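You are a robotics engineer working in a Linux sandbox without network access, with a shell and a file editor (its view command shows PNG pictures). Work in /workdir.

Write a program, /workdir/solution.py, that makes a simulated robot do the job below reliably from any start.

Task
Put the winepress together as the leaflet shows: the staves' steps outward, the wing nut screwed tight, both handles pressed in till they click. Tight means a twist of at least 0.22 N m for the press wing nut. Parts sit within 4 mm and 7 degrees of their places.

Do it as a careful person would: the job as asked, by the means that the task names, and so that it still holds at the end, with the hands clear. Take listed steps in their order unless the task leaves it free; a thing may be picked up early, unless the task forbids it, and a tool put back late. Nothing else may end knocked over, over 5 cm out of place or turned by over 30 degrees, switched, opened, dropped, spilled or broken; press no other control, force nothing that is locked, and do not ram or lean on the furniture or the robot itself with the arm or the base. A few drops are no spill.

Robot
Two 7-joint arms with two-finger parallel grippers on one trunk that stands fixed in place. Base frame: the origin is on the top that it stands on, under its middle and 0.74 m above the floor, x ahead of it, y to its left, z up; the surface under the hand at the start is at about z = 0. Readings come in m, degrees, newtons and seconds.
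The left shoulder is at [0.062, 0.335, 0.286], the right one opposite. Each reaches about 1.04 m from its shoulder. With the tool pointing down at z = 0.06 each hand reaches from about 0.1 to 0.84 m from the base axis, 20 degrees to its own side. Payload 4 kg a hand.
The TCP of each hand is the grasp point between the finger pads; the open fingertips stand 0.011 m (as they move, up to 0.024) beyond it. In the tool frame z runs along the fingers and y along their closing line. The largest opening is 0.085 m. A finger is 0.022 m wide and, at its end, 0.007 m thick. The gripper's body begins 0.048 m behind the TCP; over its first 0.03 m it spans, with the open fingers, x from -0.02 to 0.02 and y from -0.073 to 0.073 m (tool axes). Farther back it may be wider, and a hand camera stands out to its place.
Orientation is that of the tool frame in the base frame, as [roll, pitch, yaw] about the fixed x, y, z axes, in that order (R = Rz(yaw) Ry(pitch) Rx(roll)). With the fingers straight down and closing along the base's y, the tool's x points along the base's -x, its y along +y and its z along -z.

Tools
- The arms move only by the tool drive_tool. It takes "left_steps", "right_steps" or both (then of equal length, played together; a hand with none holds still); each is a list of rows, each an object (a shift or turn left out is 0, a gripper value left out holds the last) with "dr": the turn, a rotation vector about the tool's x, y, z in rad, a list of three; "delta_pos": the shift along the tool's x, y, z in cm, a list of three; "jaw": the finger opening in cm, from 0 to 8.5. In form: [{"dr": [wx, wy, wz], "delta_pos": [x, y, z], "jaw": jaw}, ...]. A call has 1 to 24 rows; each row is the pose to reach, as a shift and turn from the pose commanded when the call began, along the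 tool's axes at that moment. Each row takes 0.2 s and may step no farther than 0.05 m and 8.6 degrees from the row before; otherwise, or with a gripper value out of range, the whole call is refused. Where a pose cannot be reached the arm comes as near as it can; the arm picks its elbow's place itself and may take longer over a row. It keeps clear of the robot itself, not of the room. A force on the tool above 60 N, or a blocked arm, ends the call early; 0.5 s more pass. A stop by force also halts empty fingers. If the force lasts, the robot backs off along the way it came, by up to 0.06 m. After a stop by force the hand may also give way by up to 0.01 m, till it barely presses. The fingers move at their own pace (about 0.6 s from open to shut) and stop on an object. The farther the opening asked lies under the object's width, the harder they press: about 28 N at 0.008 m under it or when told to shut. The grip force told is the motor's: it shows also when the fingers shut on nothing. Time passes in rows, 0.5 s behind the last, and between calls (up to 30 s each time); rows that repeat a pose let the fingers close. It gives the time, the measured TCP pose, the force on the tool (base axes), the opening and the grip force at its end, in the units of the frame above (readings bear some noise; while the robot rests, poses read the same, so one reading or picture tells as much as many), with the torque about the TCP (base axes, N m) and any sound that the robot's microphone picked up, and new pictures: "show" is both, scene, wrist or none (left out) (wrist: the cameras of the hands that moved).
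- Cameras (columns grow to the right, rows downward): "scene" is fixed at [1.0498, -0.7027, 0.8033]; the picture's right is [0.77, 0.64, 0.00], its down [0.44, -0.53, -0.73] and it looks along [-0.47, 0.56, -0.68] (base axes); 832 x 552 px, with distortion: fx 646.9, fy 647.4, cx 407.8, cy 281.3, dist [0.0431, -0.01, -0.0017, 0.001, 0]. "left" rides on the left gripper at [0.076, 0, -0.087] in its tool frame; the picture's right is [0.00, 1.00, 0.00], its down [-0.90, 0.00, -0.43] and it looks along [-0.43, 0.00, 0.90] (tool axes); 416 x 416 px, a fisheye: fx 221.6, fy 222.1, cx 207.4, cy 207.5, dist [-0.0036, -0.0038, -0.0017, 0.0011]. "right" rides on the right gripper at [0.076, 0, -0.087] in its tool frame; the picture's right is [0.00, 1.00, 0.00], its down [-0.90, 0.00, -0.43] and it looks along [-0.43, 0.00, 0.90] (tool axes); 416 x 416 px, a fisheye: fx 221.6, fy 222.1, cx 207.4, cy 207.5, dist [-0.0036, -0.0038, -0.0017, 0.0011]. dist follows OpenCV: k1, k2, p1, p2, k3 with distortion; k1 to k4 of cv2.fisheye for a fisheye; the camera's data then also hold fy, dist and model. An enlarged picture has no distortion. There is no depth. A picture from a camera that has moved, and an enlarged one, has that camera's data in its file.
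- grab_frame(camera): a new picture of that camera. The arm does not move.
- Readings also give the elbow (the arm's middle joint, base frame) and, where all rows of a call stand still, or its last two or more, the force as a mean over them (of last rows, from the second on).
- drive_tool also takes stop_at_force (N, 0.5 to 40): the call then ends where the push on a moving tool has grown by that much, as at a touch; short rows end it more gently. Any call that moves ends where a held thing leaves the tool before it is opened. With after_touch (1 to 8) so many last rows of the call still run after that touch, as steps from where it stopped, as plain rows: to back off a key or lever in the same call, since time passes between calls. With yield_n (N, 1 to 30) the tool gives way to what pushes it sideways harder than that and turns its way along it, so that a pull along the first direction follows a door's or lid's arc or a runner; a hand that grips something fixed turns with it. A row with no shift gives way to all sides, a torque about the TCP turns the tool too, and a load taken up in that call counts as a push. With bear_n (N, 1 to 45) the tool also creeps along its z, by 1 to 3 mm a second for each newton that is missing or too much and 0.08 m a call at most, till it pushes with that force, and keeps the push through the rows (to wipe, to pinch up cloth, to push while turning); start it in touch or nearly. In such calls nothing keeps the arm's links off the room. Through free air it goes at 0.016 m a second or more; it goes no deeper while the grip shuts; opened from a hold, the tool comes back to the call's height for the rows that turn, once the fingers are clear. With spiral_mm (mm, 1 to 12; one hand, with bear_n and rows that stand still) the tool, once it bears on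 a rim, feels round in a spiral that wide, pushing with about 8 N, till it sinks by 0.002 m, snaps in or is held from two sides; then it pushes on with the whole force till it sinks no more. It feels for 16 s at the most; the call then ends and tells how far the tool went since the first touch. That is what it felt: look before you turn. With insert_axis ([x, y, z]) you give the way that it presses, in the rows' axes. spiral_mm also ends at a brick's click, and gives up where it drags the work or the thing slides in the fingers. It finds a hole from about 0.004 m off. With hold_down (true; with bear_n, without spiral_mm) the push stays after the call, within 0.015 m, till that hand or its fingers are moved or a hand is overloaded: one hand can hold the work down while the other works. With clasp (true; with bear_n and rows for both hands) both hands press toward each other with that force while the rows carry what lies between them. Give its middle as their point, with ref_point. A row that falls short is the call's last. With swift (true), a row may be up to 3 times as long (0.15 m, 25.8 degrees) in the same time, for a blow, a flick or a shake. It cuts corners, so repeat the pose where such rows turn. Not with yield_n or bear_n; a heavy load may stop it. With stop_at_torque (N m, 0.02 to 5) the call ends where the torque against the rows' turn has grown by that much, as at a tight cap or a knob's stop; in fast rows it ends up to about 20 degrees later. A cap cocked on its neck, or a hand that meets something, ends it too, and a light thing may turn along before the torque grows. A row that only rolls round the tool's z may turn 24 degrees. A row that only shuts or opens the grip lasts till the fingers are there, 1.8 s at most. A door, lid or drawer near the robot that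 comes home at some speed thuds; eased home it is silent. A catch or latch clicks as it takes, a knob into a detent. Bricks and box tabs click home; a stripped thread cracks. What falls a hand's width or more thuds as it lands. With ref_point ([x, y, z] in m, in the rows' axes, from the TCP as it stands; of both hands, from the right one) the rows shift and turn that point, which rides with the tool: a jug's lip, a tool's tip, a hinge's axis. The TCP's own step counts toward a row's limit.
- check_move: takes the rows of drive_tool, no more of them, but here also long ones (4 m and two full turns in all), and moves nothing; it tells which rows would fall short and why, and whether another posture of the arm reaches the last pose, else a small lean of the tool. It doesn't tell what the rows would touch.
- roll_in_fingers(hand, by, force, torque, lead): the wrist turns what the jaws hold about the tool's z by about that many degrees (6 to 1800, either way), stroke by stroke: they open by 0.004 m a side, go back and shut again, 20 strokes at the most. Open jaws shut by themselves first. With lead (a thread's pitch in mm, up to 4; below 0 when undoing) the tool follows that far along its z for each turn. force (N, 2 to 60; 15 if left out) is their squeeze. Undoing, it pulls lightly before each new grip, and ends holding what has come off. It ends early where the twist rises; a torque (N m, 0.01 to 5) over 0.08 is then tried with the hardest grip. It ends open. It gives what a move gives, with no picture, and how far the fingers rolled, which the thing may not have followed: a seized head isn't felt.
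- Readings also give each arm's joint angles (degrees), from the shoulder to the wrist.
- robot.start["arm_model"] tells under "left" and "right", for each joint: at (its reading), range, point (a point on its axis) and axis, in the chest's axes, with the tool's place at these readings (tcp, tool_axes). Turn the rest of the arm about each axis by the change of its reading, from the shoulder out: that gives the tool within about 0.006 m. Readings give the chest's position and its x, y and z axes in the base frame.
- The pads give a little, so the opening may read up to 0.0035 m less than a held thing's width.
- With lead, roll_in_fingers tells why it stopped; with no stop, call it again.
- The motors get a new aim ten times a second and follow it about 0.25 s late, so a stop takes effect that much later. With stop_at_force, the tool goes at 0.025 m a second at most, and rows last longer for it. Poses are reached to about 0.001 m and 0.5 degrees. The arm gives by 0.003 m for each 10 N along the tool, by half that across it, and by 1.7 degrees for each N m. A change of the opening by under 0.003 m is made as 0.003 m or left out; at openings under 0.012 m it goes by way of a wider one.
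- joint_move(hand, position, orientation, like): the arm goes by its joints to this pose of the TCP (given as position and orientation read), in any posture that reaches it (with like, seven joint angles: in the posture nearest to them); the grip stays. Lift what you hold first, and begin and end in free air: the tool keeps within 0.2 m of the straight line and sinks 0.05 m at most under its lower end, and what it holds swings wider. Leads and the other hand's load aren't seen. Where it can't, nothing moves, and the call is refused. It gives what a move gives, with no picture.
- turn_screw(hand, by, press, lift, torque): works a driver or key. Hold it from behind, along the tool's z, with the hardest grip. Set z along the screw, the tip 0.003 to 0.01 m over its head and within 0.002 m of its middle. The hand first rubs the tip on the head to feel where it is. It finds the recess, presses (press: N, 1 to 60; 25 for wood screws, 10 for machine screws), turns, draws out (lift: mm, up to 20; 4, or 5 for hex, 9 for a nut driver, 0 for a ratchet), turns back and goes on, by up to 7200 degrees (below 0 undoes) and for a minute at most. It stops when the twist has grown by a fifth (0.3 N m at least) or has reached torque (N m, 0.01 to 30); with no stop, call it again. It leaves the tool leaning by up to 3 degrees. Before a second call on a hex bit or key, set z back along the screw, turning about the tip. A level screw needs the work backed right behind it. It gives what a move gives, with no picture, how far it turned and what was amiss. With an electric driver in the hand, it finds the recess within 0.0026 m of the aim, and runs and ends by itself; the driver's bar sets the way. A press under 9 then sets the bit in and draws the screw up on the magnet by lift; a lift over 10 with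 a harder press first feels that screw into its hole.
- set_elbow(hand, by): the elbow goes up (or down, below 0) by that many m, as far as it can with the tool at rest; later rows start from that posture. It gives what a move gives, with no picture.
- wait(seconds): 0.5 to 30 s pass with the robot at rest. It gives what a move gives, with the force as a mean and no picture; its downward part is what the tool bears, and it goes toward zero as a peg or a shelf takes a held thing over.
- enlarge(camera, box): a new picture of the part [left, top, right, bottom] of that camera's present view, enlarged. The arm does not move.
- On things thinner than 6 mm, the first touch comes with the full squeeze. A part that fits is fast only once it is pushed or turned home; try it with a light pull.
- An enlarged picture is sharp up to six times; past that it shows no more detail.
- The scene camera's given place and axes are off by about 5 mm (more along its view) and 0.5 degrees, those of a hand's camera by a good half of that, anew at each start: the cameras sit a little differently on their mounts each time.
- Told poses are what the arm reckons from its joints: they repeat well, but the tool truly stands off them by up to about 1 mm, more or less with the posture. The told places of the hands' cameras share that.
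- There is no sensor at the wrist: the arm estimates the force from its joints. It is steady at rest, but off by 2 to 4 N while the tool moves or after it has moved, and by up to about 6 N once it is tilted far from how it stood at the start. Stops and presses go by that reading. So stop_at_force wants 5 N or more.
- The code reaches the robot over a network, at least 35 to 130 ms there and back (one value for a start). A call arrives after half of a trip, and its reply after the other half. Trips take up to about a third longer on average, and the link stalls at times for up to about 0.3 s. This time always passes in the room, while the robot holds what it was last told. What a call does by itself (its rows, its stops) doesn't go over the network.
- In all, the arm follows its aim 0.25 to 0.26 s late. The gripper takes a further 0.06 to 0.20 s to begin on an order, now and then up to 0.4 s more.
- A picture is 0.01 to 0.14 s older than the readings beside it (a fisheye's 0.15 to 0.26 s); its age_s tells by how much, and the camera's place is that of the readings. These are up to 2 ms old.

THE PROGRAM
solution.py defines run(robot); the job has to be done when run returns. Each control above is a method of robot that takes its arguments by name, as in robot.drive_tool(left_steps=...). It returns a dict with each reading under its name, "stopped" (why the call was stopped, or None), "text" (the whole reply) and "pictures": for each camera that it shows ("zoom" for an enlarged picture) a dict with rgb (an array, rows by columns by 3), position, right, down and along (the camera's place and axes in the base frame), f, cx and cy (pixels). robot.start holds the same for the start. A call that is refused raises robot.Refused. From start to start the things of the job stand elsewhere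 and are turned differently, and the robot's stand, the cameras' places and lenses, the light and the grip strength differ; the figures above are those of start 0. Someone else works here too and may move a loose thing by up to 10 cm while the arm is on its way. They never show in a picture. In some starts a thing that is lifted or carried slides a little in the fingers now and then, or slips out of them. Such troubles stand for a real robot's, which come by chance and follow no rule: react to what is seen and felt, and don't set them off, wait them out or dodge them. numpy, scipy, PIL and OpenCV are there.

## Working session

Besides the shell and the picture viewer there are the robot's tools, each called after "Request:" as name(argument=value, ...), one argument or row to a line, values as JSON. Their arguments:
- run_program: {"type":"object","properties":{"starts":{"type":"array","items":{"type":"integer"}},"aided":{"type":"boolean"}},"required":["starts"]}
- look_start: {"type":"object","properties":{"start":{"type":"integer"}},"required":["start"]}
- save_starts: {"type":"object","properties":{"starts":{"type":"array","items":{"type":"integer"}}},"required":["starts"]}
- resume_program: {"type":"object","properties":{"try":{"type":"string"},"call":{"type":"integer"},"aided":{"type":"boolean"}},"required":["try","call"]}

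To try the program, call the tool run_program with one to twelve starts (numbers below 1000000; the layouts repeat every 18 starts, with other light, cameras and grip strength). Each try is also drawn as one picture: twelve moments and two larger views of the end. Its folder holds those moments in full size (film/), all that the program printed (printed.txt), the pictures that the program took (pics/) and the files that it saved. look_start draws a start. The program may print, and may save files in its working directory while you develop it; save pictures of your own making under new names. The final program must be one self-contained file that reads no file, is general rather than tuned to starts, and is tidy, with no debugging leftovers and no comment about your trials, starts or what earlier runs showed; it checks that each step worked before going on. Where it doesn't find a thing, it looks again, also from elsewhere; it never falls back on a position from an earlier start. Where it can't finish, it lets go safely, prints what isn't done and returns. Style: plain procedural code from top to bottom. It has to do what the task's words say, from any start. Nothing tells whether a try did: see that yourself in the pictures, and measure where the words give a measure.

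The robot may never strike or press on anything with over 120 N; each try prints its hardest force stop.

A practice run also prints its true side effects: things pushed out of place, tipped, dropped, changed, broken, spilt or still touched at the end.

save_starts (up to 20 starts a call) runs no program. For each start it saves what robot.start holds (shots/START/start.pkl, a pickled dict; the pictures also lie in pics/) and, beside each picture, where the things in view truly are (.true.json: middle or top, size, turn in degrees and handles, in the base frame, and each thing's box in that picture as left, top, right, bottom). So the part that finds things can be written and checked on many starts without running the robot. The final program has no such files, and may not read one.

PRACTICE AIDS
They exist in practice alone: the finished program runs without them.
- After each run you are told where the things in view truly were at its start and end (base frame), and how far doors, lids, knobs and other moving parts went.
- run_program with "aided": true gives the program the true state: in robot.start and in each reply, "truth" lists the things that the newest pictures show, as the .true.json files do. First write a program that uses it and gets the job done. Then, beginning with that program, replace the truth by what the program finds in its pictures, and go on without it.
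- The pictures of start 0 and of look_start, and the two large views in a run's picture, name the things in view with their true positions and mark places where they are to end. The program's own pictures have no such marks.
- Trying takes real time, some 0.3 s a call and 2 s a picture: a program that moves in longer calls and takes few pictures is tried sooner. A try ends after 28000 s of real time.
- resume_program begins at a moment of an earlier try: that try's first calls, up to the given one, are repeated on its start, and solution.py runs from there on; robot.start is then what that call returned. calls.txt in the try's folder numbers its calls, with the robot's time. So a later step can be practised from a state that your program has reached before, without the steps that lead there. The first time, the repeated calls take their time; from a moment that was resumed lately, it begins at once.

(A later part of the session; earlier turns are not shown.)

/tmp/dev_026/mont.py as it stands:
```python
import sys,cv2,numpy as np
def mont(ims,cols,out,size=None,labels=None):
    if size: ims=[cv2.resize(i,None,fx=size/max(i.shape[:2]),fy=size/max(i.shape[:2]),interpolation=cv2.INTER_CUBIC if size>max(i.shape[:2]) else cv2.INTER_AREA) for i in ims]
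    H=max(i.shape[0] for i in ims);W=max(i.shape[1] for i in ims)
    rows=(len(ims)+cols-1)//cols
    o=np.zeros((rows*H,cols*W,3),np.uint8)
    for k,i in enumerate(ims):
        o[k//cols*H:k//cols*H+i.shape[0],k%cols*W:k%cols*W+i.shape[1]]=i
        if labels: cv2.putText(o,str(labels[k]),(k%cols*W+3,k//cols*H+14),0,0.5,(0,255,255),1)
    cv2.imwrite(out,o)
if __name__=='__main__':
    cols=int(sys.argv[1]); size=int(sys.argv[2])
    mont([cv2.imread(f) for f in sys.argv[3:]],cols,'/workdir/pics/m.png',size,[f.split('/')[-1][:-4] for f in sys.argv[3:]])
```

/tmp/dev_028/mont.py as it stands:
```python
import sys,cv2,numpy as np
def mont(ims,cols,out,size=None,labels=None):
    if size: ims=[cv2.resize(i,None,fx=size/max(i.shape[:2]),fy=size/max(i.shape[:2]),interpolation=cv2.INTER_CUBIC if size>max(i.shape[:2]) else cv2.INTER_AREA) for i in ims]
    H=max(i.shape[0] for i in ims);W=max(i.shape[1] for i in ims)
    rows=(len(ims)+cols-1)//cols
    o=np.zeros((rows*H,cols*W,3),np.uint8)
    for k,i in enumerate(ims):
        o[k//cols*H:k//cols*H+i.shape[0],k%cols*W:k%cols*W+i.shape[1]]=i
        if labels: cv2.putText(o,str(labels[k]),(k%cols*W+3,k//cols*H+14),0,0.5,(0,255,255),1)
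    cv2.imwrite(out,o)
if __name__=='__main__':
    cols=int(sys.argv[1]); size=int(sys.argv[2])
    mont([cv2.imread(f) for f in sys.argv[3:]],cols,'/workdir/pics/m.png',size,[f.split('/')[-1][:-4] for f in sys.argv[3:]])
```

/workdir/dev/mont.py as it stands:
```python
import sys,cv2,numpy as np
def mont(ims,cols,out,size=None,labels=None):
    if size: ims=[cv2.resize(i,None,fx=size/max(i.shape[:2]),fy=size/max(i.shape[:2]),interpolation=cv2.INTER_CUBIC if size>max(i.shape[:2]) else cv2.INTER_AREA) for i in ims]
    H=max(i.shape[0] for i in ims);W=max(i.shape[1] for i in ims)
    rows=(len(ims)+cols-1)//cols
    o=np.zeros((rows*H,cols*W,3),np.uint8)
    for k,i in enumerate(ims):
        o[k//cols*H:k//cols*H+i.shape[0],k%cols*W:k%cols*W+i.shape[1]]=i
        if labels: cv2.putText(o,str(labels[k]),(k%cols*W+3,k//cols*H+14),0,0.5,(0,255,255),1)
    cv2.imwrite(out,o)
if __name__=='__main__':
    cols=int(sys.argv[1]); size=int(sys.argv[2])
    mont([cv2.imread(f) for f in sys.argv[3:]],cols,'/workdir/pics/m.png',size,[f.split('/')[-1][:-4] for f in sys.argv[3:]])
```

```bash
cd /workdir; for k in 6 8; do echo "#### $k"; grep -E "^== 1[0-9]|^DROP|Trying|Stopped|^END|Traceback|Error|RELAY|PUT BACK|study|^world|False|tighten True|pressed" runs/029_start$k/log.txt | grep -v "tighten False" | cut -c1-170 | tail -n +2; done
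```

```text
#### 6
DROP 4 stave [217s #157 589r] [ 599.46 -137.89   92.19] low 42 r 122
Trying again: dropped on purpose.
world [223s #175 795r] stave(606,-261,34;1,89|0.93) {}
  study [321s #185 834r] [ 605.33 -260.71   33.82] up [-0.    1.    0.01] low 21.5 0.87
  take [321s #185 853r] right [ 602.9  -296.66   61.13] cost 6.4 crowd 0.3 lean 0,0 w 11 jaw 23 RELAY
  study [380s #210 993r] [ 471.55 -263.13   20.3 ] up [0.05 1.   0.  ] low 7.7 0.95
  take [380s #210 1011r] right [ 451.23 -219.95   36.49] cost 4.4 crowd 0.0 lean 37,53 w 11 jaw 23 RELAY
== 10 wide [627s #389 1778r]
== 11 narrow [670s #419 1928r]
DROP 11 narrow [687s #431 1982r] [462.33 363.02  62.9 ] low 55 r 399
Trying again: dropped on purpose.
world [693s #441 2011r] narrow(460,362,14;53,1|1.07) {}
== 12 plate [727s #467 2101r]
DROP 12 plate [750s #482 2144r] [ 505.9  -244.29   77.44] low 55 r 224
Trying again: dropped on purpose.
world [755s #492 2166r] plate(490,-314,32;0,0|1.29) {}
== 13 block [789s #519 2279r]
DROP 13 block [806s #532 2318r] [ 532.37 -116.9   156.71] low 144 r 95
Trying again: dropped on purpose.
world [811s #542 2336r] block(566,-276,21;7,2|1.16) block(508,-193,32;-77,90|1.04) {}
  study [826s #551 2366r] [ 506.78 -190.41   29.96] up [-1.    0.   -0.02] low 8.0 0.83
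== 14 block [858s #578 2448r]
  study [871s #588 2484r] [ 507.06 -190.4    29.95] up [-1.    0.   -0.02] low 7.9 0.83
== 15 collar [914s #610 2574r]
== 16 nut [945s #637 2662r]
DROP 16 nut [966s #651 2703r] [649.46 281.49  49.11] low 40 r 321
Trying again: dropped on purpose.
world [973s #661 2720r] nut(678,380,16;75,1|1.11) {}
  tighten True 0.58
== 17 handle [1274s #831 4023r]
DROP 17 handle [1296s #845 4075r] [509.38 135.82  46.59] low 33 r 167
Trying again: dropped on purpose.
world [1308s #857 4103r] handle(602,334,18;180,84|0.96) handle(475,152,19;83,83|1.15) {}
  sight [1343s #860 4184r] False [0. 0. 0.] [0. 0. 0.] z 15.0 tilt 84 0.03
  study [1354s #869 4214r] [583.2  399.06  18.57] up [-0.99 -0.04  0.12] low 8.0 0.94
  pressed [1411s #904 4347r] {'snap', 'heard'}
== 18 handle [1411s #904 4347r]
DROP 18 handle [1488s #919 4508r] [526.2   75.13  86.04] low 68 r 103
Trying again: dropped on purpose.
world [1498s #939 4555r]  {'handle': 1}
world [1498s #949 4643r]  {'handle': 1}
world [1498s #991 4769r]  {'handle': 1}
world [1669s #1023 4902r] handle(351,-16,35;95,63|0.83) {}
Trying again: the handle is not where it was seen.
world [1716s #1051 5005r]  {'handle': 1}
world [1716s #1061 5098r] handle(353,-8,36;13,11|0.90) {}
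Trying again: the handle is not where it was seen.
world [1808s #1096 5221r]  {'handle': 1}
world [1808s #1106 5254r]  {'handle': 1}
world [1808s #1116 5355r]  {'handle': 1}
world [1808s #1158 5494r]  {'handle': 1}
world [2001s #1187 5635r]  {'handle': 1}
world [2214s #1328 5986r]  {'handle': 1}
world [2293s #1358 6139r]  {'handle': 1}
world [2383s #1390 6303r]  {'handle': 1}
world [2398s #1435 6754r] handle(504,-101,9;90,112|0.87) {}
Trying again: the handle is not where it was seen.
world [2609s #1460 6852r]  {'handle': 1}
world [2609s #1470 6960r]  {'handle': 1}
world [2609s #1512 7111r]  {'handle': 1}
world [2775s #1532 7236r] handle(353,-137,43;-84,30|0.81) {}
Trying again: the handle is not where it was seen.
world [2820s #1558 7370r] handle(351,-138,28;-66,62|0.80) {}
Trying again: the handle is not where it was seen.
world [2870s #1583 7475r]  {'handle': 1}
world [2870s #1593 7615r]  {'handle': 1}
world [2870s #1635 7806r]  {'handle': 1}
world [3066s #1655 7975r]  {'handle': 1}
world [3249s #1769 8320r]  {'handle': 1}
world [3327s #1795 8509r]  {'handle': 1}
Stopped: test time is up. Not done: handle.
END [3347s #1798 8538r] 18 stand [553.88 -24.78  -0.  ] [   0.      0.   -152.31]
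#### 8
DROP 6 stave [296s #209 777r] [ 594.   -183.07   92.  ] low 42 r 186
Trying again: dropped on purpose.
world [301s #219 815r] stave(569,-259,30;57,89|1.18) {'handle': 1}
  study [340s #229 880r] [ 569.35 -258.96   29.36] up [ 1.   -0.01 -0.  ] low 20.6 0.96
  take [340s #229 893r] right [ 582.31 -238.98   42.64] cost 7.6 crowd 0.2 lean 38,52 w 24 jaw 36 RELAY
== 10 wide [507s #346 1377r]
== 11 narrow [545s #375 1511r]
DROP 11 narrow [566s #388 1576r] [493.24 149.18  64.2 ] low 57 r 164
Trying again: dropped on purpose.
world [572s #398 1607r] narrow(459,215,15;17,1|1.02) {'handle': 1}
== 12 plate [609s #424 1732r]
DROP 12 plate [632s #439 1792r] [ 464.51 -282.68   78.67] low 56 r 301
Trying again: dropped on purpose.
world [638s #449 1818r] plate(427,-387,31;1,0|1.06) {'handle': 1}
== 13 block [673s #474 1945r]
== 14 block [704s #500 2059r]
DROP 14 block [717s #508 2087r] [ 501.2  -283.5    53.05] low 41 r 291
Trying again: dropped on purpose.
world [723s #518 2103r] block(502,-282,21;71,2|1.30) {'handle': 1}
== 15 collar [756s #544 2203r]
DROP 15 collar [772s #556 2247r] [ 473.37 -121.25   45.96] low 41 r 154
Trying again: dropped on purpose.
world [779s #566 2268r] collar(446,-139,6;-0,1|1.24) {'handle': 1}
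Trying again: the fingers missed the thrust collar.
== 16 nut [832s #605 2395r]
DROP 16 nut [854s #619 2429r] [582.65 145.17  49.6 ] low 40 r 145
Trying again: dropped on purpose.
world [859s #629 2446r] nut(591,238,17;143,1|1.23) {'handle': 1}
  tighten True 0.82
== 17 handle [1187s #810 3788r]
world [1193s #819 3827r] handle(421,213,18;-146,82|1.15) handle(489,224,18;-96,82|1.02) {}
Trying again: the fingers met something on their way to the handle.
Trying again: the fingers missed the handle.
  sight [1251s #848 3936r] False [0. 0. 0.] [0. 0. 0.] z 13.8 tilt 82 0.01
Trying again: the handle is not where it was seen.
world [1282s #882 4079r] handle(496,232,19;-176,85|1.09) handle(495,178,20;42,85|0.97) {}
  seat [1334s #908 4156r] False [ 3.67 -0.22  1.92] [-0.13 -0.35  0.04] st [-0.39  0.15] handle=0.81/73 stand=0.90/1038
  pressed [1356s #928 4229r] {'snap', 'heard'}
== 18 handle [1356s #928 4229r]
  take [1390s #934 4332r] left [483.61 230.17  36.38] cost 3.3 crowd 0.0 lean 0,2 w 22 jaw 34 RELAY
DROP 18 handle [1429s #944 4391r] [472.9   91.25  50.96] low 40 r 130
Trying again: dropped on purpose.
world [1438s #964 4446r] handle(463,180,55;1,9|0.82) {}
Trying again: the handle is not where it was seen.
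world [1485s #990 4544r] handle(463,180,55;2,12|0.85) {}
Trying again: the handle is not where it was seen.
world [1529s #1024 4650r]  {'handle': 1}
world [1529s #1034 4690r]  {'handle': 1}
world [1529s #1044 4787r]  {'handle': 1}
world [1529s #1086 4964r] handle(275,101,54;103,93|0.82) {}
Trying again: the handle is not where it was seen.
world [1700s #1112 5071r]  {'handle': 1}
world [1700s #1122 5169r]  {'handle': 1}
world [1700s #1164 5362r]  {'handle': 1}
world [1877s #1185 5492r]  {'handle': 1}
world [2064s #1303 5860r] handle(604,-340,59;-71,75|0.80) {}
Trying again: the handle is not where it was seen.
world [2102s #1328 5971r]  {'handle': 1}
world [2102s #1338 6078r]  {'handle': 1}
world [2102s #1380 6246r]  {'handle': 1}
world [2287s #1400 6375r] handle(389,-201,57;3,51|0.81) {}
Trying again: the handle is not where it was seen.
world [2333s #1425 6515r]  {'handle': 1}
world [2333s #1435 6622r]  {'handle': 1}
world [2333s #1477 6802r]  {'handle': 1}
world [2527s #1498 6929r]  {'handle': 1}
world [2728s #1617 7308r]  {'handle': 1}
world [2803s #1640 7478r]  {'handle': 1}
world [2885s #1660 7661r] handle(339,-209,66;-57,20|0.81) {}
Trying again: the handle is not where it was seen.
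world [2934s #1694 7828r] handle(313,-211,10;-90,84|0.72) {}
  sight [2992s #1697 7937r] False [0. 0. 0.] [0. 0. 0.] z 7.8 tilt 84 0.24
Trying again: the handle is not where it was seen.
world [3027s #1723 8050r]  {'handle': 1}
world [3027s #1733 8185r] handle(315,-83,72;-71,41|0.88) {}
Trying again: the handle is not where it was seen.
world [3147s #1758 8349r]  {'handle': 1}
world [3147s #1768 8505r] handle(301,-171,41;-72,42|0.85) {}
Trying again: the handle is not where it was seen.
Stopped: test time is up. Not done: handle.
END [3277s #1783 8608r] 18 stand [566.01   0.83  -0.  ] [-0.    0.   10.71]
```

```bash
cd /workdir; ls; ls dev; ls runs | tail -20; cat dev/mk
```

```text
dev
pics
runs
shots
solution.py
start0
a_geom.py
an.py
b_shapes.py
ba.py
base.py
big.pkl
build.py
c_parts.py
cal0.pkl
cal1.pkl
cals.pkl
d_fit.py
e_arm.py
ed.py
f_find.py
g_plan.py
h_task.py
lib.py
m1.py
m2.py
m3.py
meas.py
mk
mont.py
rect.py
s1.pkl
s2.pkl
s3.pkl
s4.pkl
s5.pkl
s6.pkl
s7.pkl
slides
sm
world0.pkl
world1.pkl
world10.pkl
world11.pkl
world13.pkl
world14.pkl
world16.pkl
world17.pkl
world2.pkl
world3.pkl
world4.pkl
world5.pkl
world6.pkl
world7.pkl
world8.pkl
world9.pkl
x1.py
x10.py
x11.py
x12.py
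x2.py
x3.py
x4.py
x5.py
x6.py
x7.py
x8.py
x9.py
x_dev.py
y_log.py
z_drop.py
025_start10
025_start3
025_start5
025_start7
026_start10
026_start13
026_start17
026_start7
027_start1
027_start6
027_start8
027_start9
028_start11
028_start12
028_start14
028_start15
029_start1
029_start6
029_start8
029_start9
#!/bin/bash
cd /workdir
if [ "$1" = final ]; then python3 dev/build.py a_geom b_shapes c_parts d_fit e_arm f_find g_plan h_task
else python3 dev/build.py a_geom b_shapes c_parts d_fit e_arm f_find g_plan h_task x_dev y_log $EXTRA
[ -n "$1" ] && echo "RESUME='/workdir/runs/$1.pkl'" >> solution.py; fi
python3 -m pyflakes solution.py 2>/dev/null | head; true
```

```bash
cd /workdir; ls runs/029_start6 | grep -v '^v' | head -80; ls runs/029_start6 | grep '^v' | tail -40; tail -60 runs/029_start6/log.txt
```

```text
calls.txt
d001_0_sight.jpg
d002_0_watch.jpg
d003_0_watch.jpg
d004_0_watch.jpg
d005_0_watch.jpg
d006_0_watch.jpg
d007_0_watch.jpg
d008_0_seat.jpg
d009_0_seat.jpg
d010_1_sight.jpg
d011_1_watch.jpg
d012_1_watch.jpg
d013_1_watch.jpg
d014_1_watch.jpg
d015_1_watch.jpg
d016_1_watch.jpg
d017_1_seat.jpg
d018_1_seat.jpg
d019_2_sight.jpg
d020_2_watch.jpg
d021_2_watch.jpg
d022_2_watch.jpg
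d023_2_watch.jpg
d024_2_watch.jpg
d025_2_watch.jpg
d026_2_seat.jpg
d027_2_seat.jpg
d028_3_sight.jpg
d029_3_watch.jpg
d030_3_watch.jpg
d031_3_watch.jpg
d032_3_watch.jpg
d033_3_watch.jpg
d034_3_watch.jpg
d035_3_seat.jpg
d036_3_seat.jpg
d037_4_sight.jpg
d038_4_watch.jpg
d039_4_watch.jpg
d040_4_study.jpg
d041_4_study.jpg
d042_4_study.jpg
d043_4_watch.jpg
d044_4_watch.jpg
d045_4_watch.jpg
d046_4_watch.jpg
d047_4_study.jpg
d048_4_study.jpg
d049_4_study.jpg
d050_4_watch.jpg
d051_4_watch.jpg
d052_4_watch.jpg
d053_4_watch.jpg
d054_4_sight.jpg
d055_4_watch.jpg
d056_4_watch.jpg
d057_4_watch.jpg
d058_4_watch.jpg
d059_4_watch.jpg
d060_4_watch.jpg
d061_4_seat.jpg
d062_4_seat.jpg
d063_5_sight.jpg
d064_5_watch.jpg
d065_5_watch.jpg
d066_5_watch.jpg
d067_5_watch.jpg
d068_5_watch.jpg
d069_5_watch.jpg
d070_5_seat.jpg
d071_5_seat.jpg
d072_6_sight.jpg
d073_6_watch.jpg
d074_6_watch.jpg
d075_6_watch.jpg
d076_6_watch.jpg
d077_6_watch.jpg
d078_6_watch.jpg
d079_6_seat.jpg
v1695_18_tile_views_scene.pkl
v1698_18_tile_views_right.pkl
v1699_18_tile_views_scene.pkl
v1702_18_tile_views_right.pkl
v1703_18_tile_views_scene.pkl
v1709_18_tile_views_left.pkl
v1710_18_tile_views_scene.pkl
v1713_18_tile_views_left.pkl
v1714_18_tile_views_scene.pkl
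v1717_18_tile_views_left.pkl
v1718_18_tile_views_scene.pkl
v1724_18_tile_views_right.pkl
v1725_18_tile_views_scene.pkl
v1731_18_tile_views_left.pkl
v1732_18_tile_views_scene.pkl
v1738_18_tile_views_right.pkl
v1739_18_tile_views_scene.pkl
v1743_18_tile_views_right.pkl
v1744_18_tile_views_scene.pkl
v1750_18_tile_views_left.pkl
v1751_18_tile_views_scene.pkl
v1754_18_tile_views_left.pkl
v1755_18_tile_views_scene.pkl
v1761_18_tile_views_right.pkl
v1762_18_tile_views_scene.pkl
v1768_18_tile_views_left.pkl
v1769_18_tile_views_scene.pkl
v1775_18_tile_views_right.pkl
v1776_18_tile_views_scene.pkl
v1780_18_tile_views_right.pkl
v1781_18_tile_views_scene.pkl
v1785_18_tile_views_right.pkl
v1786_18_tile_views_scene.pkl
v1790_18_tile_views_right.pkl
v1791_18_tile_views_scene.pkl
v1794_18_tile_views_right.pkl
v1795_18_tile_views_scene.pkl
v1799_18_run_left.pkl
v1800_18_run_right.pkl
v1801_18_run_scene.pkl
      [1267s #823 3968r] turn_nut l [553.9 -25.9 184.7] F [1.6 1.  2.6] Tz -0.2 o 0.0321 stopped in row 20 (left hand): the torque grew ; 
  tighten True 0.58
  nut [1274s #831 4023r] [  0.29  -0.27 159.05] slip 0.4 stand [554.11 -25.07] -152.4 nut=0.97/390 stand=0.87/2691
== 17 handle [1274s #831 4023r]
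  sight [1281s #834 4040r] True [ 0.13 -0.11  0.  ] [-0.5  -0.31  0.66] z 15.5 tilt 84 0.98
  take [1281s #834 4041r] left [472.14 210.3   36.25] cost 3.0 crowd 0.0 lean 31,52 w 22 jaw 34 
  watch [1290s #841 4060r] [ 0.4   0.91 -0.52] [-0.3  -1.69 -0.79] st [0. 0.] 0.0 handle=0.94/89
DROP 17 handle [1296s #845 4075r] [509.38 135.82  46.59] low 33 r 167
Trying again: dropped on purpose.
world [1308s #857 4103r] handle(602,334,18;180,84|0.96) handle(475,152,19;83,83|1.15) {}
  sight [1343s #860 4184r] False [0. 0. 0.] [0. 0. 0.] z 15.0 tilt 84 0.03
  study [1354s #869 4214r] [583.2  399.06  18.57] up [-0.99 -0.04  0.12] low 8.0 0.94
  take [1354s #869 4215r] left [567.25 411.37  36.29] cost 3.0 crowd 0.0 lean 30,52 w 22 jaw 34 
  watch [1378s #876 4249r] [-0.2  -2.08 -0.1 ] [ 0.64 -0.29 -1.61] st [0. 0.] 0.0 handle=0.76/108
  watch [1388s #883 4272r] [ 0.83  1.5  -1.06] [-0.51  2.68  1.36] st [ 0.16 -0.2 ] 0.0 handle=0.92/106 stand=0.90/1489
  watch [1389s #887 4278r] [-0.25  0.12 -0.77] [-0.12 -0.31  0.33] st [-0.17  0.9 ] 0.0 handle=0.90/155 stand=0.87/1938
  push [1392s #889 4288r] True [ 0.45 -0.05  0.29] F [-0.5  1.   7.9] o 0.0219 q [ 10  48  -4  76 -51  79 -56]
  seat [1394s #893 4295r] True [-0.05  0.16 -0.25] [ 0.01  0.03 -0.1 ] st [0.46 0.46] handle=0.94/97 stand=0.94/510
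      [1408s #902 4335r] press_handle l [508.5 -26.4 239.9] F [-1.7  3.9 12.9] Tz 0.07 o 0.0 heard: snap
  pressed [1411s #904 4347r] {'snap', 'heard'}
== 18 handle [1411s #904 4347r]
  sight [1446s #907 4423r] True [ 0.19 -0.68 -0.25] [-0.57  2.18  0.44] z 15.5 tilt 84 0.96
  take [1446s #907 4449r] left [472.42 180.08  40.31] cost 4.3 crowd 0.8 lean 31,52 w 20 jaw 26 
  watch [1480s #914 4493r] [ 0.43 -0.91 -0.9 ] [ 0.29 -1.34  0.73] st [0. 0.] 0.0 handle=0.96/88
DROP 18 handle [1488s #919 4508r] [526.2   75.13  86.04] low 68 r 103
Trying again: dropped on purpose.
world [1498s #939 4555r]  {'handle': 1}
world [1498s #949 4643r]  {'handle': 1}
world [1498s #991 4769r]  {'handle': 1}
world [1669s #1023 4902r] handle(351,-16,35;95,63|0.83) {}
Trying again: the handle is not where it was seen.
world [1716s #1051 5005r]  {'handle': 1}
world [1716s #1061 5098r] handle(353,-8,36;13,11|0.90) {}
Trying again: the handle is not where it was seen.
world [1808s #1096 5221r]  {'handle': 1}
world [1808s #1106 5254r]  {'handle': 1}
world [1808s #1116 5355r]  {'handle': 1}
world [1808s #1158 5494r]  {'handle': 1}
world [2001s #1187 5635r]  {'handle': 1}
world [2214s #1328 5986r]  {'handle': 1}
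world [2293s #1358 6139r]  {'handle': 1}
world [2383s #1390 6303r]  {'handle': 1}
world [2398s #1435 6754r] handle(504,-101,9;90,112|0.87) {}
Trying again: the handle is not where it was seen.
world [2609s #1460 6852r]  {'handle': 1}
world [2609s #1470 6960r]  {'handle': 1}
world [2609s #1512 7111r]  {'handle': 1}
world [2775s #1532 7236r] handle(353,-137,43;-84,30|0.81) {}
Trying again: the handle is not where it was seen.
world [2820s #1558 7370r] handle(351,-138,28;-66,62|0.80) {}
Trying again: the handle is not where it was seen.
world [2870s #1583 7475r]  {'handle': 1}
world [2870s #1593 7615r]  {'handle': 1}
world [2870s #1635 7806r]  {'handle': 1}
world [3066s #1655 7975r]  {'handle': 1}
world [3249s #1769 8320r]  {'handle': 1}
world [3327s #1795 8509r]  {'handle': 1}
Stopped: test time is up. Not done: handle.
END [3347s #1798 8538r] 18 stand [553.88 -24.78  -0.  ] [   0.      0.   -152.31]
    stave r 55.7 z 37.5 tilt 0.3 yaw 179.6;    stave r 55.8 z 36.9 tilt 0.1 yaw -144.7;    stave r 55.7 z 37.1 tilt 0.1 yaw 143.6;    stave r 56.0 z 36.3 tilt 0.0 yaw -108.4;    stave r 56.2 z 37.0 tilt 0.2 yaw 107.9;    stave r 55.8 z 36.3 tilt 0.1 yaw -71.5;    stave r 55.7 z 37.0 tilt 0.2 yaw 72.2;    stave r 55.8 z 36.7 tilt 0.3 yaw -35.3;    stave r 55.8 z 36.4 tilt 0.6 yaw 35.9;    stave r 55.3 z 37.0 tilt 0.8 yaw 0.2;    wide r 0.3 z 76.3 tilt 0.1 yaw -1.0;    narrow r 0.9 z 114.1 tilt 0.1 yaw 179.5;    plate r 0.6 z 54.3 tilt 0.2 yaw 180.0;    block r 0.4 z 100.1 tilt 0.2 yaw 179.6;    block r 0.5 z 125.1 tilt 0.2 yaw -90.0;    collar r 0.2 z 149.7 tilt 0.5 yaw 119.8;    nut r 0.4 z 159.0 tilt 0.0 yaw 154.8;    handle r 45.6 z 164.7 tilt 0.0 yaw 34.7;
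```

```bash
cd /workdir; python3 dev/mont.py 2 800 runs/029_start6/drop18.jpg runs/029_start6/final.jpg runs/029_start8/drop18.jpg runs/029_start8/final.jpg; tail -32 runs/029_start8/log.txt | cut -c1-200
```

```text
Trying again: the handle is not where it was seen.
world [1700s #1112 5071r]  {'handle': 1}
world [1700s #1122 5169r]  {'handle': 1}
world [1700s #1164 5362r]  {'handle': 1}
world [1877s #1185 5492r]  {'handle': 1}
world [2064s #1303 5860r] handle(604,-340,59;-71,75|0.80) {}
Trying again: the handle is not where it was seen.
world [2102s #1328 5971r]  {'handle': 1}
world [2102s #1338 6078r]  {'handle': 1}
world [2102s #1380 6246r]  {'handle': 1}
world [2287s #1400 6375r] handle(389,-201,57;3,51|0.81) {}
Trying again: the handle is not where it was seen.
world [2333s #1425 6515r]  {'handle': 1}
world [2333s #1435 6622r]  {'handle': 1}
world [2333s #1477 6802r]  {'handle': 1}
world [2527s #1498 6929r]  {'handle': 1}
world [2728s #1617 7308r]  {'handle': 1}
world [2803s #1640 7478r]  {'handle': 1}
world [2885s #1660 7661r] handle(339,-209,66;-57,20|0.81) {}
Trying again: the handle is not where it was seen.
world [2934s #1694 7828r] handle(313,-211,10;-90,84|0.72) {}
  sight [2992s #1697 7937r] False [0. 0. 0.] [0. 0. 0.] z 7.8 tilt 84 0.24
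Trying again: the handle is not where it was seen.
world [3027s #1723 8050r]  {'handle': 1}
world [3027s #1733 8185r] handle(315,-83,72;-71,41|0.88) {}
Trying again: the handle is not where it was seen.
world [3147s #1758 8349r]  {'handle': 1}
world [3147s #1768 8505r] handle(301,-171,41;-72,42|0.85) {}
Trying again: the handle is not where it was seen.
Stopped: test time is up. Not done: handle.
END [3277s #1783 8608r] 18 stand [566.01   0.83  -0.  ] [-0.    0.   10.71]
    stave r 55.4 z 37.0 tilt 0.7 yaw 35.3;    stave r 55.7 z 36.4 tilt 0.2 yaw 0.1;    stave r 55.6 z 36.6 tilt 0.3 yaw 70.3;    stave r 55.5 z 36.5 tilt 0.1 yaw -36.1;    stave r 55.5 z 36.4 tilt 0.2
```

View /workdir/pics/m.png

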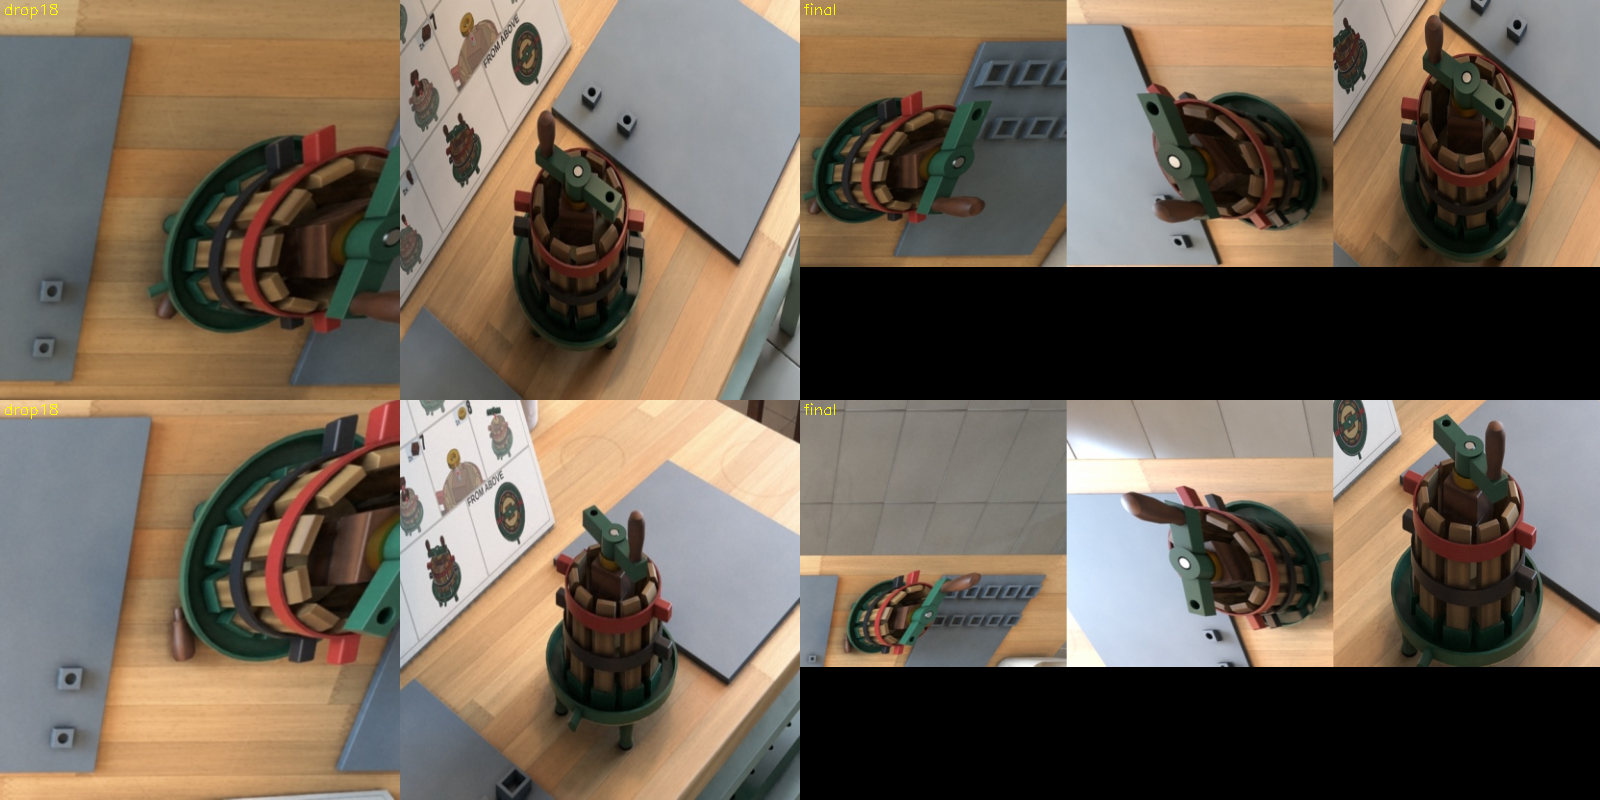

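```bash
cd /workdir; cp -r dev /tmp/dev_029; wc -l dev/[a-h]_*.py; cat dev/a_geom.py dev/b_shapes.py dev/c_parts.py
```

```text
   90 dev/a_geom.py
  138 dev/b_shapes.py
  151 dev/c_parts.py
  208 dev/d_fit.py
  259 dev/e_arm.py
  558 dev/f_find.py
  254 dev/g_plan.py
  454 dev/h_task.py
 2112 total
"""Assembles the winepress kit: staves, hoops, plate, blocks, collar, wing nut and handles.

Lengths are in metres, angles in radians unless a name says degrees, poses are 4 x 4 matrices.
Parts are found by matching edge models of them to the camera pictures.
"""
import functools
import re

import cv2
import numpy as np
from scipy.spatial.transform import Rotation

X, Y, Z = np.eye(3)
MM = 0.001
DEG = np.pi / 180


# ---------------------------------------------------------------- poses

def frame(position=(0, 0, 0), rotation=None):
    pose = np.eye(4)
    pose[:3, 3] = position
    if rotation is not None:
        pose[:3, :3] = rotation
    return pose


def turn(vector):
    return Rotation.from_rotvec(np.asarray(vector, float)).as_matrix()


def turn_vector(rotation):
    return Rotation.from_matrix(rotation[:3, :3]).as_rotvec()


def upright(position, yaw=0.0):
    return frame(position, turn(Z * yaw))


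def inverse(pose):
    return frame(-pose[:3, :3].T @ pose[:3, 3], pose[:3, :3].T)


def carry(pose, points):
    return np.asarray(points, float) @ pose[:3, :3].T + pose[:3, 3]


def shifted(pose, shift):
    return frame(pose[:3, 3] + shift, pose[:3, :3])


def unit(vector):
    vector = np.asarray(vector, float)
    return vector / np.maximum(np.linalg.norm(vector, axis=-1, keepdims=True), 1e-12)


def wrap(angle, period=2 * np.pi):
    return (angle + period / 2) % period - period / 2


def heading(vector):
    return float(np.arctan2(vector[1], vector[0]))


def level(angle):
    return np.array([np.cos(angle), np.sin(angle), 0.0])


def yaw_of(pose):
    return heading(pose[:3, 0])


def angle_between(a, b):
    return float(np.arccos(np.clip(unit(a) @ unit(b), -1, 1)))


def tilt_of(pose):
    return angle_between(pose[:3, 2], Z)


def swing(a, b):
    """The shortest turn that takes direction a to direction b."""
    axis = np.cross(a, b)
    if np.linalg.norm(axis) < 1e-9:
        axis = np.cross(a, X if abs(unit(a)[0]) < 0.9 else Y)
    return turn(unit(axis) * angle_between(a, b))


def distance(a, b):
    return float(np.linalg.norm(np.asarray(a) - np.asarray(b)))


# ---------------------------------------------------------------- edge models
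# A model holds edge samples (point and tangent), turned profiles whose outline depends on the
# view, and convex solids that hide what is behind them. Its sizes are given in millimetres.

def line(a, b, step=3.0):
    a, b = np.array(a, float), np.array(b, float)
    count = max(1, int(round(distance(a, b) / step)) - 1)
    points = a + np.outer(np.arange(1, count + 1) / (count + 1), b - a)
    return np.hstack([points * MM, np.tile(unit(b - a), (count, 1))])


def path(points, step=3.0):
    return np.vstack([line(a, b, step) for a, b in zip(points[:-1], points[1:])])


def rectangle(x0, x1, y0, y1, z, step=3.0):
    return path([(x0, y0, z), (x1, y0, z), (x1, y1, z), (x0, y1, z), (x0, y0, z)], step)


def circle(radius, z, count, x=0.0):
    a = (np.arange(count) + 0.5) * 2 * np.pi / count
    points = np.column_stack([x + radius * np.cos(a), radius * np.sin(a), np.full(count, z)])
    return np.hstack([points * MM, np.column_stack([-np.sin(a), np.cos(a), 0 * a])])


def spun(edges, angle):
    return np.hstack([edges[:, :3] @ turn(Z * angle).T, edges[:, 3:] @ turn(Z * angle).T])


def box(x0, x1, y0, y1, z0, z1, pose=np.eye(4)):
    middle = np.array([x0 + x1, y0 + y1, z0 + z1]) * MM / 2
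    half = np.abs([x1 - x0, y1 - y0, z1 - z0]) * MM / 2
    return dict(middle=carry(pose, middle), normals=np.vstack([pose[:3, :3].T, -pose[:3, :3].T]),
                reach=np.tile(half, 2), radius=np.linalg.norm(half))


def drum(radius, z0, z1, pose=np.eye(4), sides=16):
    normals = np.array([level(2 * np.pi * k / sides) for k in range(sides)] + [Z, -Z])
    side = radius * MM * np.cos(np.pi / sides)
    half = abs(z1 - z0) * MM / 2
    return dict(middle=carry(pose, Z * (z0 + z1) * MM / 2), normals=normals @ pose[:3, :3].T,
                reach=np.array([side] * sides + [half, half]), radius=np.hypot(radius * MM, half))


def ring_wall(inner, outer, z0, z1, pieces=20):
    half = inner * np.tan(np.pi / pieces)
    far = np.sqrt(outer ** 2 - half ** 2)
    return [box(inner, far, -half, half, z0, z1, upright((0, 0, 0), 2 * np.pi * k / pieces))
            for k in range(pieces)]


def make_model(edges, solids, profiles=()):
    """profiles: pairs of (radius, height) points of a surface turned about the part's z."""
    rows = []
    for (r0, z0), (r1, z1) in profiles:
        samples = line((r0, 0, z0), (r1, 0, z1), 2.5)
        rows.append(samples[:, [0, 2, 3, 5]])
    edges = np.vstack(edges)
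    turned = np.vstack(rows) if rows else np.zeros((0, 4))
    points = np.vstack([edges[:, :3]] + [circle(r / MM, z / MM, 8)[:, :3] for r, z in turned[:, :2]])
    middle = (points.min(0) + points.max(0)) / 2
    return dict(edges=edges, turned=turned, solids=list(solids), points=points, middle=middle,
                radius=np.linalg.norm(points - middle, axis=1).max())


def outline(model, eye):
    """Edge samples of a model as seen from eye, both in the part's own frame."""
    r, z, dr, dz = model['turned'].T
    if len(r) == 0:
        return model['edges']
    cosine = (r + (eye[2] - z) * dr / dz) / max(np.hypot(eye[0], eye[1]), 1e-9)
    keep = np.abs(cosine) < 0.9
    r, z, dr, dz, cosine = r[keep], z[keep], dr[keep], dz[keep], cosine[keep]
    rows = [model['edges']]
    for side in (1, -1):
        a = heading(eye) + side * np.arccos(cosine)
        rows.append(np.column_stack([r * np.cos(a), r * np.sin(a), z, dr * np.cos(a), dr * np.sin(a), dz]))
    return np.vstack(rows)


def placed(solids, pose):
    return [dict(s, middle=carry(pose, s['middle']), normals=s['normals'] @ pose[:3, :3].T) for s in solids]


def joined(model, part, pose):
    """A model with a part fixed to it at a pose."""
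    rotation = pose[:3, :3]
    edges = np.hstack([carry(pose, part['edges'][:, :3]), part['edges'][:, 3:] @ rotation.T])
    both = dict(model, edges=np.vstack([model['edges'], edges]), solids=model['solids'] + placed(part['solids'], pose),
                points=np.vstack([model['points'], carry(pose, part['points'])]))
    if np.hypot(*pose[:2, 3]) < 2 * MM:
        both['turned'] = np.vstack([model['turned'], part['turned'] + (0, pose[2, 3], 0, 0)])
    both['radius'] = np.linalg.norm(both['points'] - model['middle'], axis=1).max()
    return both


def hidden(points, eye, solids, slack=0.4 * MM):
    """Which points have a solid, shrunk by slack, between them and the eye."""
    covered = np.zeros(len(points), bool)
    if not solids or not len(points):
        return covered
    rays = points - eye
    length = np.linalg.norm(rays, axis=1)
    rays = rays / length[:, None]
    middles = np.array([s['middle'] for s in solids]) - eye
    radii = np.array([s['radius'] for s in solids]) - min(slack, 0)
    along = rays @ middles.T
    near = ((middles ** 2).sum(1) - along ** 2 < radii ** 2) & (along < length[:, None] + radii)
    for k in np.flatnonzero(near.any(0)):
        solid, index = solids[k], np.flatnonzero(near[:, k] & ~covered)
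        slope = rays[index] @ solid['normals'].T
        slope[np.abs(slope) < 1e-9] = 1e-9
        cut = (solid['reach'] - slack + solid['normals'] @ middles[k]) / slope
        enter = np.where(slope < 0, cut, 0).max(1)
        leave = np.where(slope > 0, cut, length[index, None]).min(1)
        covered[index[enter < np.minimum(leave, length[index])]] = True
    return covered


def gap(points, solids, most=0.03):
    """How near the points come to the solids, up to most; below 0 they are inside one."""
    if not solids:
        return most
    middles = np.array([s['middle'] for s in solids])
    outside = np.maximum(0, np.maximum(points.min(0) - middles, middles - points.max(0)))
    bounds = np.linalg.norm(outside, axis=1) - [s['radius'] for s in solids]
    for k in np.argsort(bounds):
        if bounds[k] > most:
            break
        solid = solids[k]
        beyond = (points - solid['middle']) @ solid['normals'].T - solid['reach']
        least = beyond.max(1).min()
        if 0 < least < most and len(solid['reach']) == 6:
            least = np.linalg.norm(np.maximum(beyond, 0), axis=1).min()
        most = min(most, least)
    return most


# ---------------------------------------------------------------- the kit and the hand
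# A part's origin is the middle of its underside; a handle's is the tip of its peg.

SOCKET_RADIUS, SOCKET_FLOOR, SOCKET_TOP, SPINDLE_TOP = 55.45 * MM, 36 * MM, 54.3 * MM, 176.4 * MM
STAVE_TOP, MAT_TOP = 136 * MM, 8 * MM
HOLDERS = [(x, 56 * k) for x in (55, 125) for k in range(-2, 3)]
NAME = dict(stave='stave', wide='wide hoop', narrow='narrow hoop', plate='press plate', block='press block',
            collar='thrust collar', nut='wing nut', handle='handle')
HANDLE_PROFILE = [(4.3, 0), (4.9, 1.5), (4.9, 11.2), (8.9, 11.8), (8.2, 17), (10.5, 31), (11, 44), (7.8, 51.5)]


def stand_model():
    socket = np.vstack([rectangle(46.8, 64.1, -12.1, 12.1, 54.3, 4),
                        path([(50, -15.4, 54.3), (67.6, -15.4, 54.3), (67.6, 15.4, 54.3), (50, 15.4, 54.3)], 4)])
    edges = [circle(89.8, 48.4, 80), circle(86, 48.4, 80), circle(5.1, 176.4, 12)]
    solids = [drum(6.55, 54, 175), drum(49, 36, 54.3, sides=10), drum(88, 25, 36)]
    for k in range(10):
        place = upright((0, 0, 0), k * 36 * DEG)
        edges.append(spun(socket, k * 36 * DEG))
        solids += [box(64.3, 67.6, -15.4, 15.4, 36, 54.3, place), box(46.8, 67.6, 12.3, 15.4, 36, 54.3, place),
                   box(46.8, 67.6, -15.4, -12.3, 36, 54.3, place)]
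    return make_model(edges, solids + ring_wall(86, 90.5, 30, 48.4), [((6.55, 57), (6.55, 171))])


def spout_model():
    return make_model([circle(5.3, 14, 14)], [drum(5.3, -4, 14)], [((5.3, -1), (5.3, 15))])


def stave_model():
    side = [(-8.5, 0), (8.5, 0), (8.5, 39.8), (5.2, 39.8), (5.2, 78), (2.25, 78), (2.25, 92.5),
            (-1.8, 100), (-8.5, 100), (-8.5, 0)]
    edges = [path([(x, y, z) for x, z in side], 2.5) for y in (-12, 12)]
    edges += [line((x, -12, z), (x, 12, z), 2.5) for x, z in side[:-1]]
    return make_model(edges, [box(-8.5, x, -12, 12, 0, z) for x, z in side[2:8:2] + [side[7]]])


def walls(x0, x1, y0, y1, high):
    return ([box(x0 * s, x1 * s, -y1, y1, 0, high) for s in (1, -1)]
            + [box(-x1, x1, y0 * s, y1 * s, 0, high) for s in (1, -1)])


def holder_model():
    return make_model([rectangle(-14, 14, -17.5, 17.5, 10, 7)], walls(9.6, 14, 13, 17.5, 10))


def cup_model():
    return dict(block_model(11, 9.5, 5.75), solids=walls(5, 11, 5, 11, 9.5))


def hoop_model(inner, outer, tip, half, high):
    lug = np.vstack([path([(outer + 1, -half, z), (tip, -half, z), (tip, half, z), (outer + 1, half, z)], 2)
                     for z in (0, high)])
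    edges = [circle(r, z, 80) for r in (inner, outer) for z in (0, 14)] + [lug, spun(lug, np.pi)]
    lugs = [box(s * (inner + 1), s * tip, -half, half, 0, high) for s in (1, -1)]
    return make_model(edges, ring_wall(inner, outer, 0, 14, 30) + lugs)


def plate_model():
    edges = [circle(44, 12.6, 70), circle(44, 0, 70), circle(15, 45, 30), circle(6.9, 45, 20)]
    return make_model(edges, [drum(44, 0, 12.6), drum(15, 0, 45)], [((15, 14), (15, 45))])


def block_model(half, high, hole):
    edges = [rectangle(-half, half, -half, half, z, 2.5) for z in (0, high)] + [circle(hole, high, 20)]
    edges += [line((i * half, j * half, 0), (i * half, j * half, high), 2.5) for i in (1, -1) for j in (1, -1)]
    return make_model(edges, [box(-half, half, -half, half, 0, high)])


def collar_model():
    return make_model([circle(19, 9, 50), circle(19, 0, 50), circle(8, 9, 24)], [drum(19, 0, 9)])


def nut_model():
    arm = np.vstack([path([(14, -9.65, z), (57.6, -9.65, z), (57.6, 9.65, z), (14, 9.65, z)], 2.5)
                     for z in (0, 15.8)] + [circle(5.1, 15.8, 16, 46)])
    edges = [arm, spun(arm, np.pi), circle(16, 18, 40), circle(6.6, 18, 20), circle(16, 0, 40)]
    return make_model(edges, [box(-57.6, 57.6, -9.65, 9.65, 0, 15.8), drum(16, 0, 18)], [((16, 0), (16, 18))])


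def handle_model():
    edges = [circle(4.3, 0, 10), circle(8.9, 11.5, 20), circle(7.8, 51.5, 18)]
    solids = [drum(4.6, 0, 12), drum(8.2, 11.5, 51), drum(10.2, 30, 45)]
    pieces = list(zip(HANDLE_PROFILE[:-1], HANDLE_PROFILE[1:]))
    return make_model(edges, solids, pieces[1:2] + pieces[3:])


def mat_model(long, wide, fixture, places):
    mat = make_model([rectangle(-long, long, -wide, wide, 8, 8)], [box(-long, long, -wide, wide, -20, 8)])
    for x, y in places:
        mat = joined(mat, fixture, frame((x * MM, y * MM, MAT_TOP)))
    return mat


def leaflet_model():
    sheet = path([(0, -208, 10), (0, 208, 10), (-152, 208, 261), (-152, -208, 261), (0, -208, 10)], 10)
    foot = [line((-15, y, 3), (-185, y, 3), 10) for y in (-208, 208)]
    slope = frame((0, 0, 10 * MM), turn(Y * -np.arctan2(152, 251)))
    return make_model([sheet] + foot, [box(-8, 0, -208, 208, 0, 294, slope), box(-190, 0, -208, 208, -20, 3)])


def tub_model():
    edges = [line((-115, s * 84, 70), (115, s * 84, 70), 8) for s in (1, -1)]
    edges += [line((s * 133, -66, 70), (s * 133, 66, 70), 8) for s in (1, -1)]
    return make_model(edges, [box(-133, 133, -84, 84, 0, 70), box(-110, 110, -70, 70, 0, 100)])


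MODEL = dict(stand=stand_model(), spout=spout_model(), stave=stave_model(), plate=plate_model(),
             wide=hoop_model(63.9, 66.35, 86.7, 6.7, 13.4), narrow=hoop_model(60.8, 63.6, 83.3, 6.9, 14),
             block=block_model(21.75, 25, 7.45), collar=collar_model(), nut=nut_model(), handle=handle_model(),
             rack=mat_model(163, 139, holder_model(), HOLDERS),
             mat=mat_model(163, 148.5, cup_model(), [(-56, -105), (-121, -105)]),
             leaflet=leaflet_model(), tub=tub_model())


def fingertip(opening):
    """How far the fingertips stand beyond the TCP."""
    return 12 * MM + 0.93 * (np.sqrt((57.15 * MM) ** 2 - (opening / 2 - 4.9 * MM) ** 2) - 43.05 * MM)


def hand_boxes(opening):
    """The gripper as boxes in the tool frame, from the pads to the camera."""
    u, t = opening / 2 / MM, fingertip(opening) / MM
    boxes = [box(-x, x, s * y0, s * y1, z0, z1) for x, y0, y1, z0, z1 in
             ((11, u, u + 6.5, t - 37.5, t), (8, u + 6.5, u + 13, t - 42, t - 6)) for s in (1, -1)]
    pins = np.array([(0, 12.7, -72), (0, u + 7.5, t - 43), (0, u + 26, t - 49), (0, 62 + 0.12 * u, -63 - 0.57 * u)])
    for side in (pins, pins * (1, -1, 1)):
        for a, b, x in zip(side[:-1], side[1:], (18, 15, 14)):
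            boxes.append(box(-x, x, -7, 7, -4, distance(a, b) + 4, frame(a * MM, swing(Z, b - a))))
    return boxes + [box(-19, 19, -43, 43, -100, -47), box(-36, 36, -36, 36, -200, -100),
                    box(-42, 42, -42, 42, -340, -200), box(-56, -36, -17, 17, -118, -80),
                    box(35, 84, -45, 45, -162, -140), box(62, 99, -15, 15, -116, -80)]


def skin(boxes, step):
    """Points on the surfaces of boxes."""
    points = []
    for solid in boxes:
        axes = [np.linspace(-half, half, 2 + int(2 * half / step)) for half in solid['reach'][:3]]
        grid = np.stack(np.meshgrid(*axes, indexing='ij'), -1)
        outer = np.ones(grid.shape[:3], bool)
        outer[1:-1, 1:-1, 1:-1] = False
        points.append(solid['middle'] + grid[outer] @ solid['normals'][:3])
    return np.vstack(points)


@functools.lru_cache(64)
def hand_points(opening):
    boxes = hand_boxes(opening)
    return np.vstack([skin(boxes[:4], 7 * MM), skin(boxes[4:11], 10 * MM), skin(boxes[11:], 25 * MM)])
```

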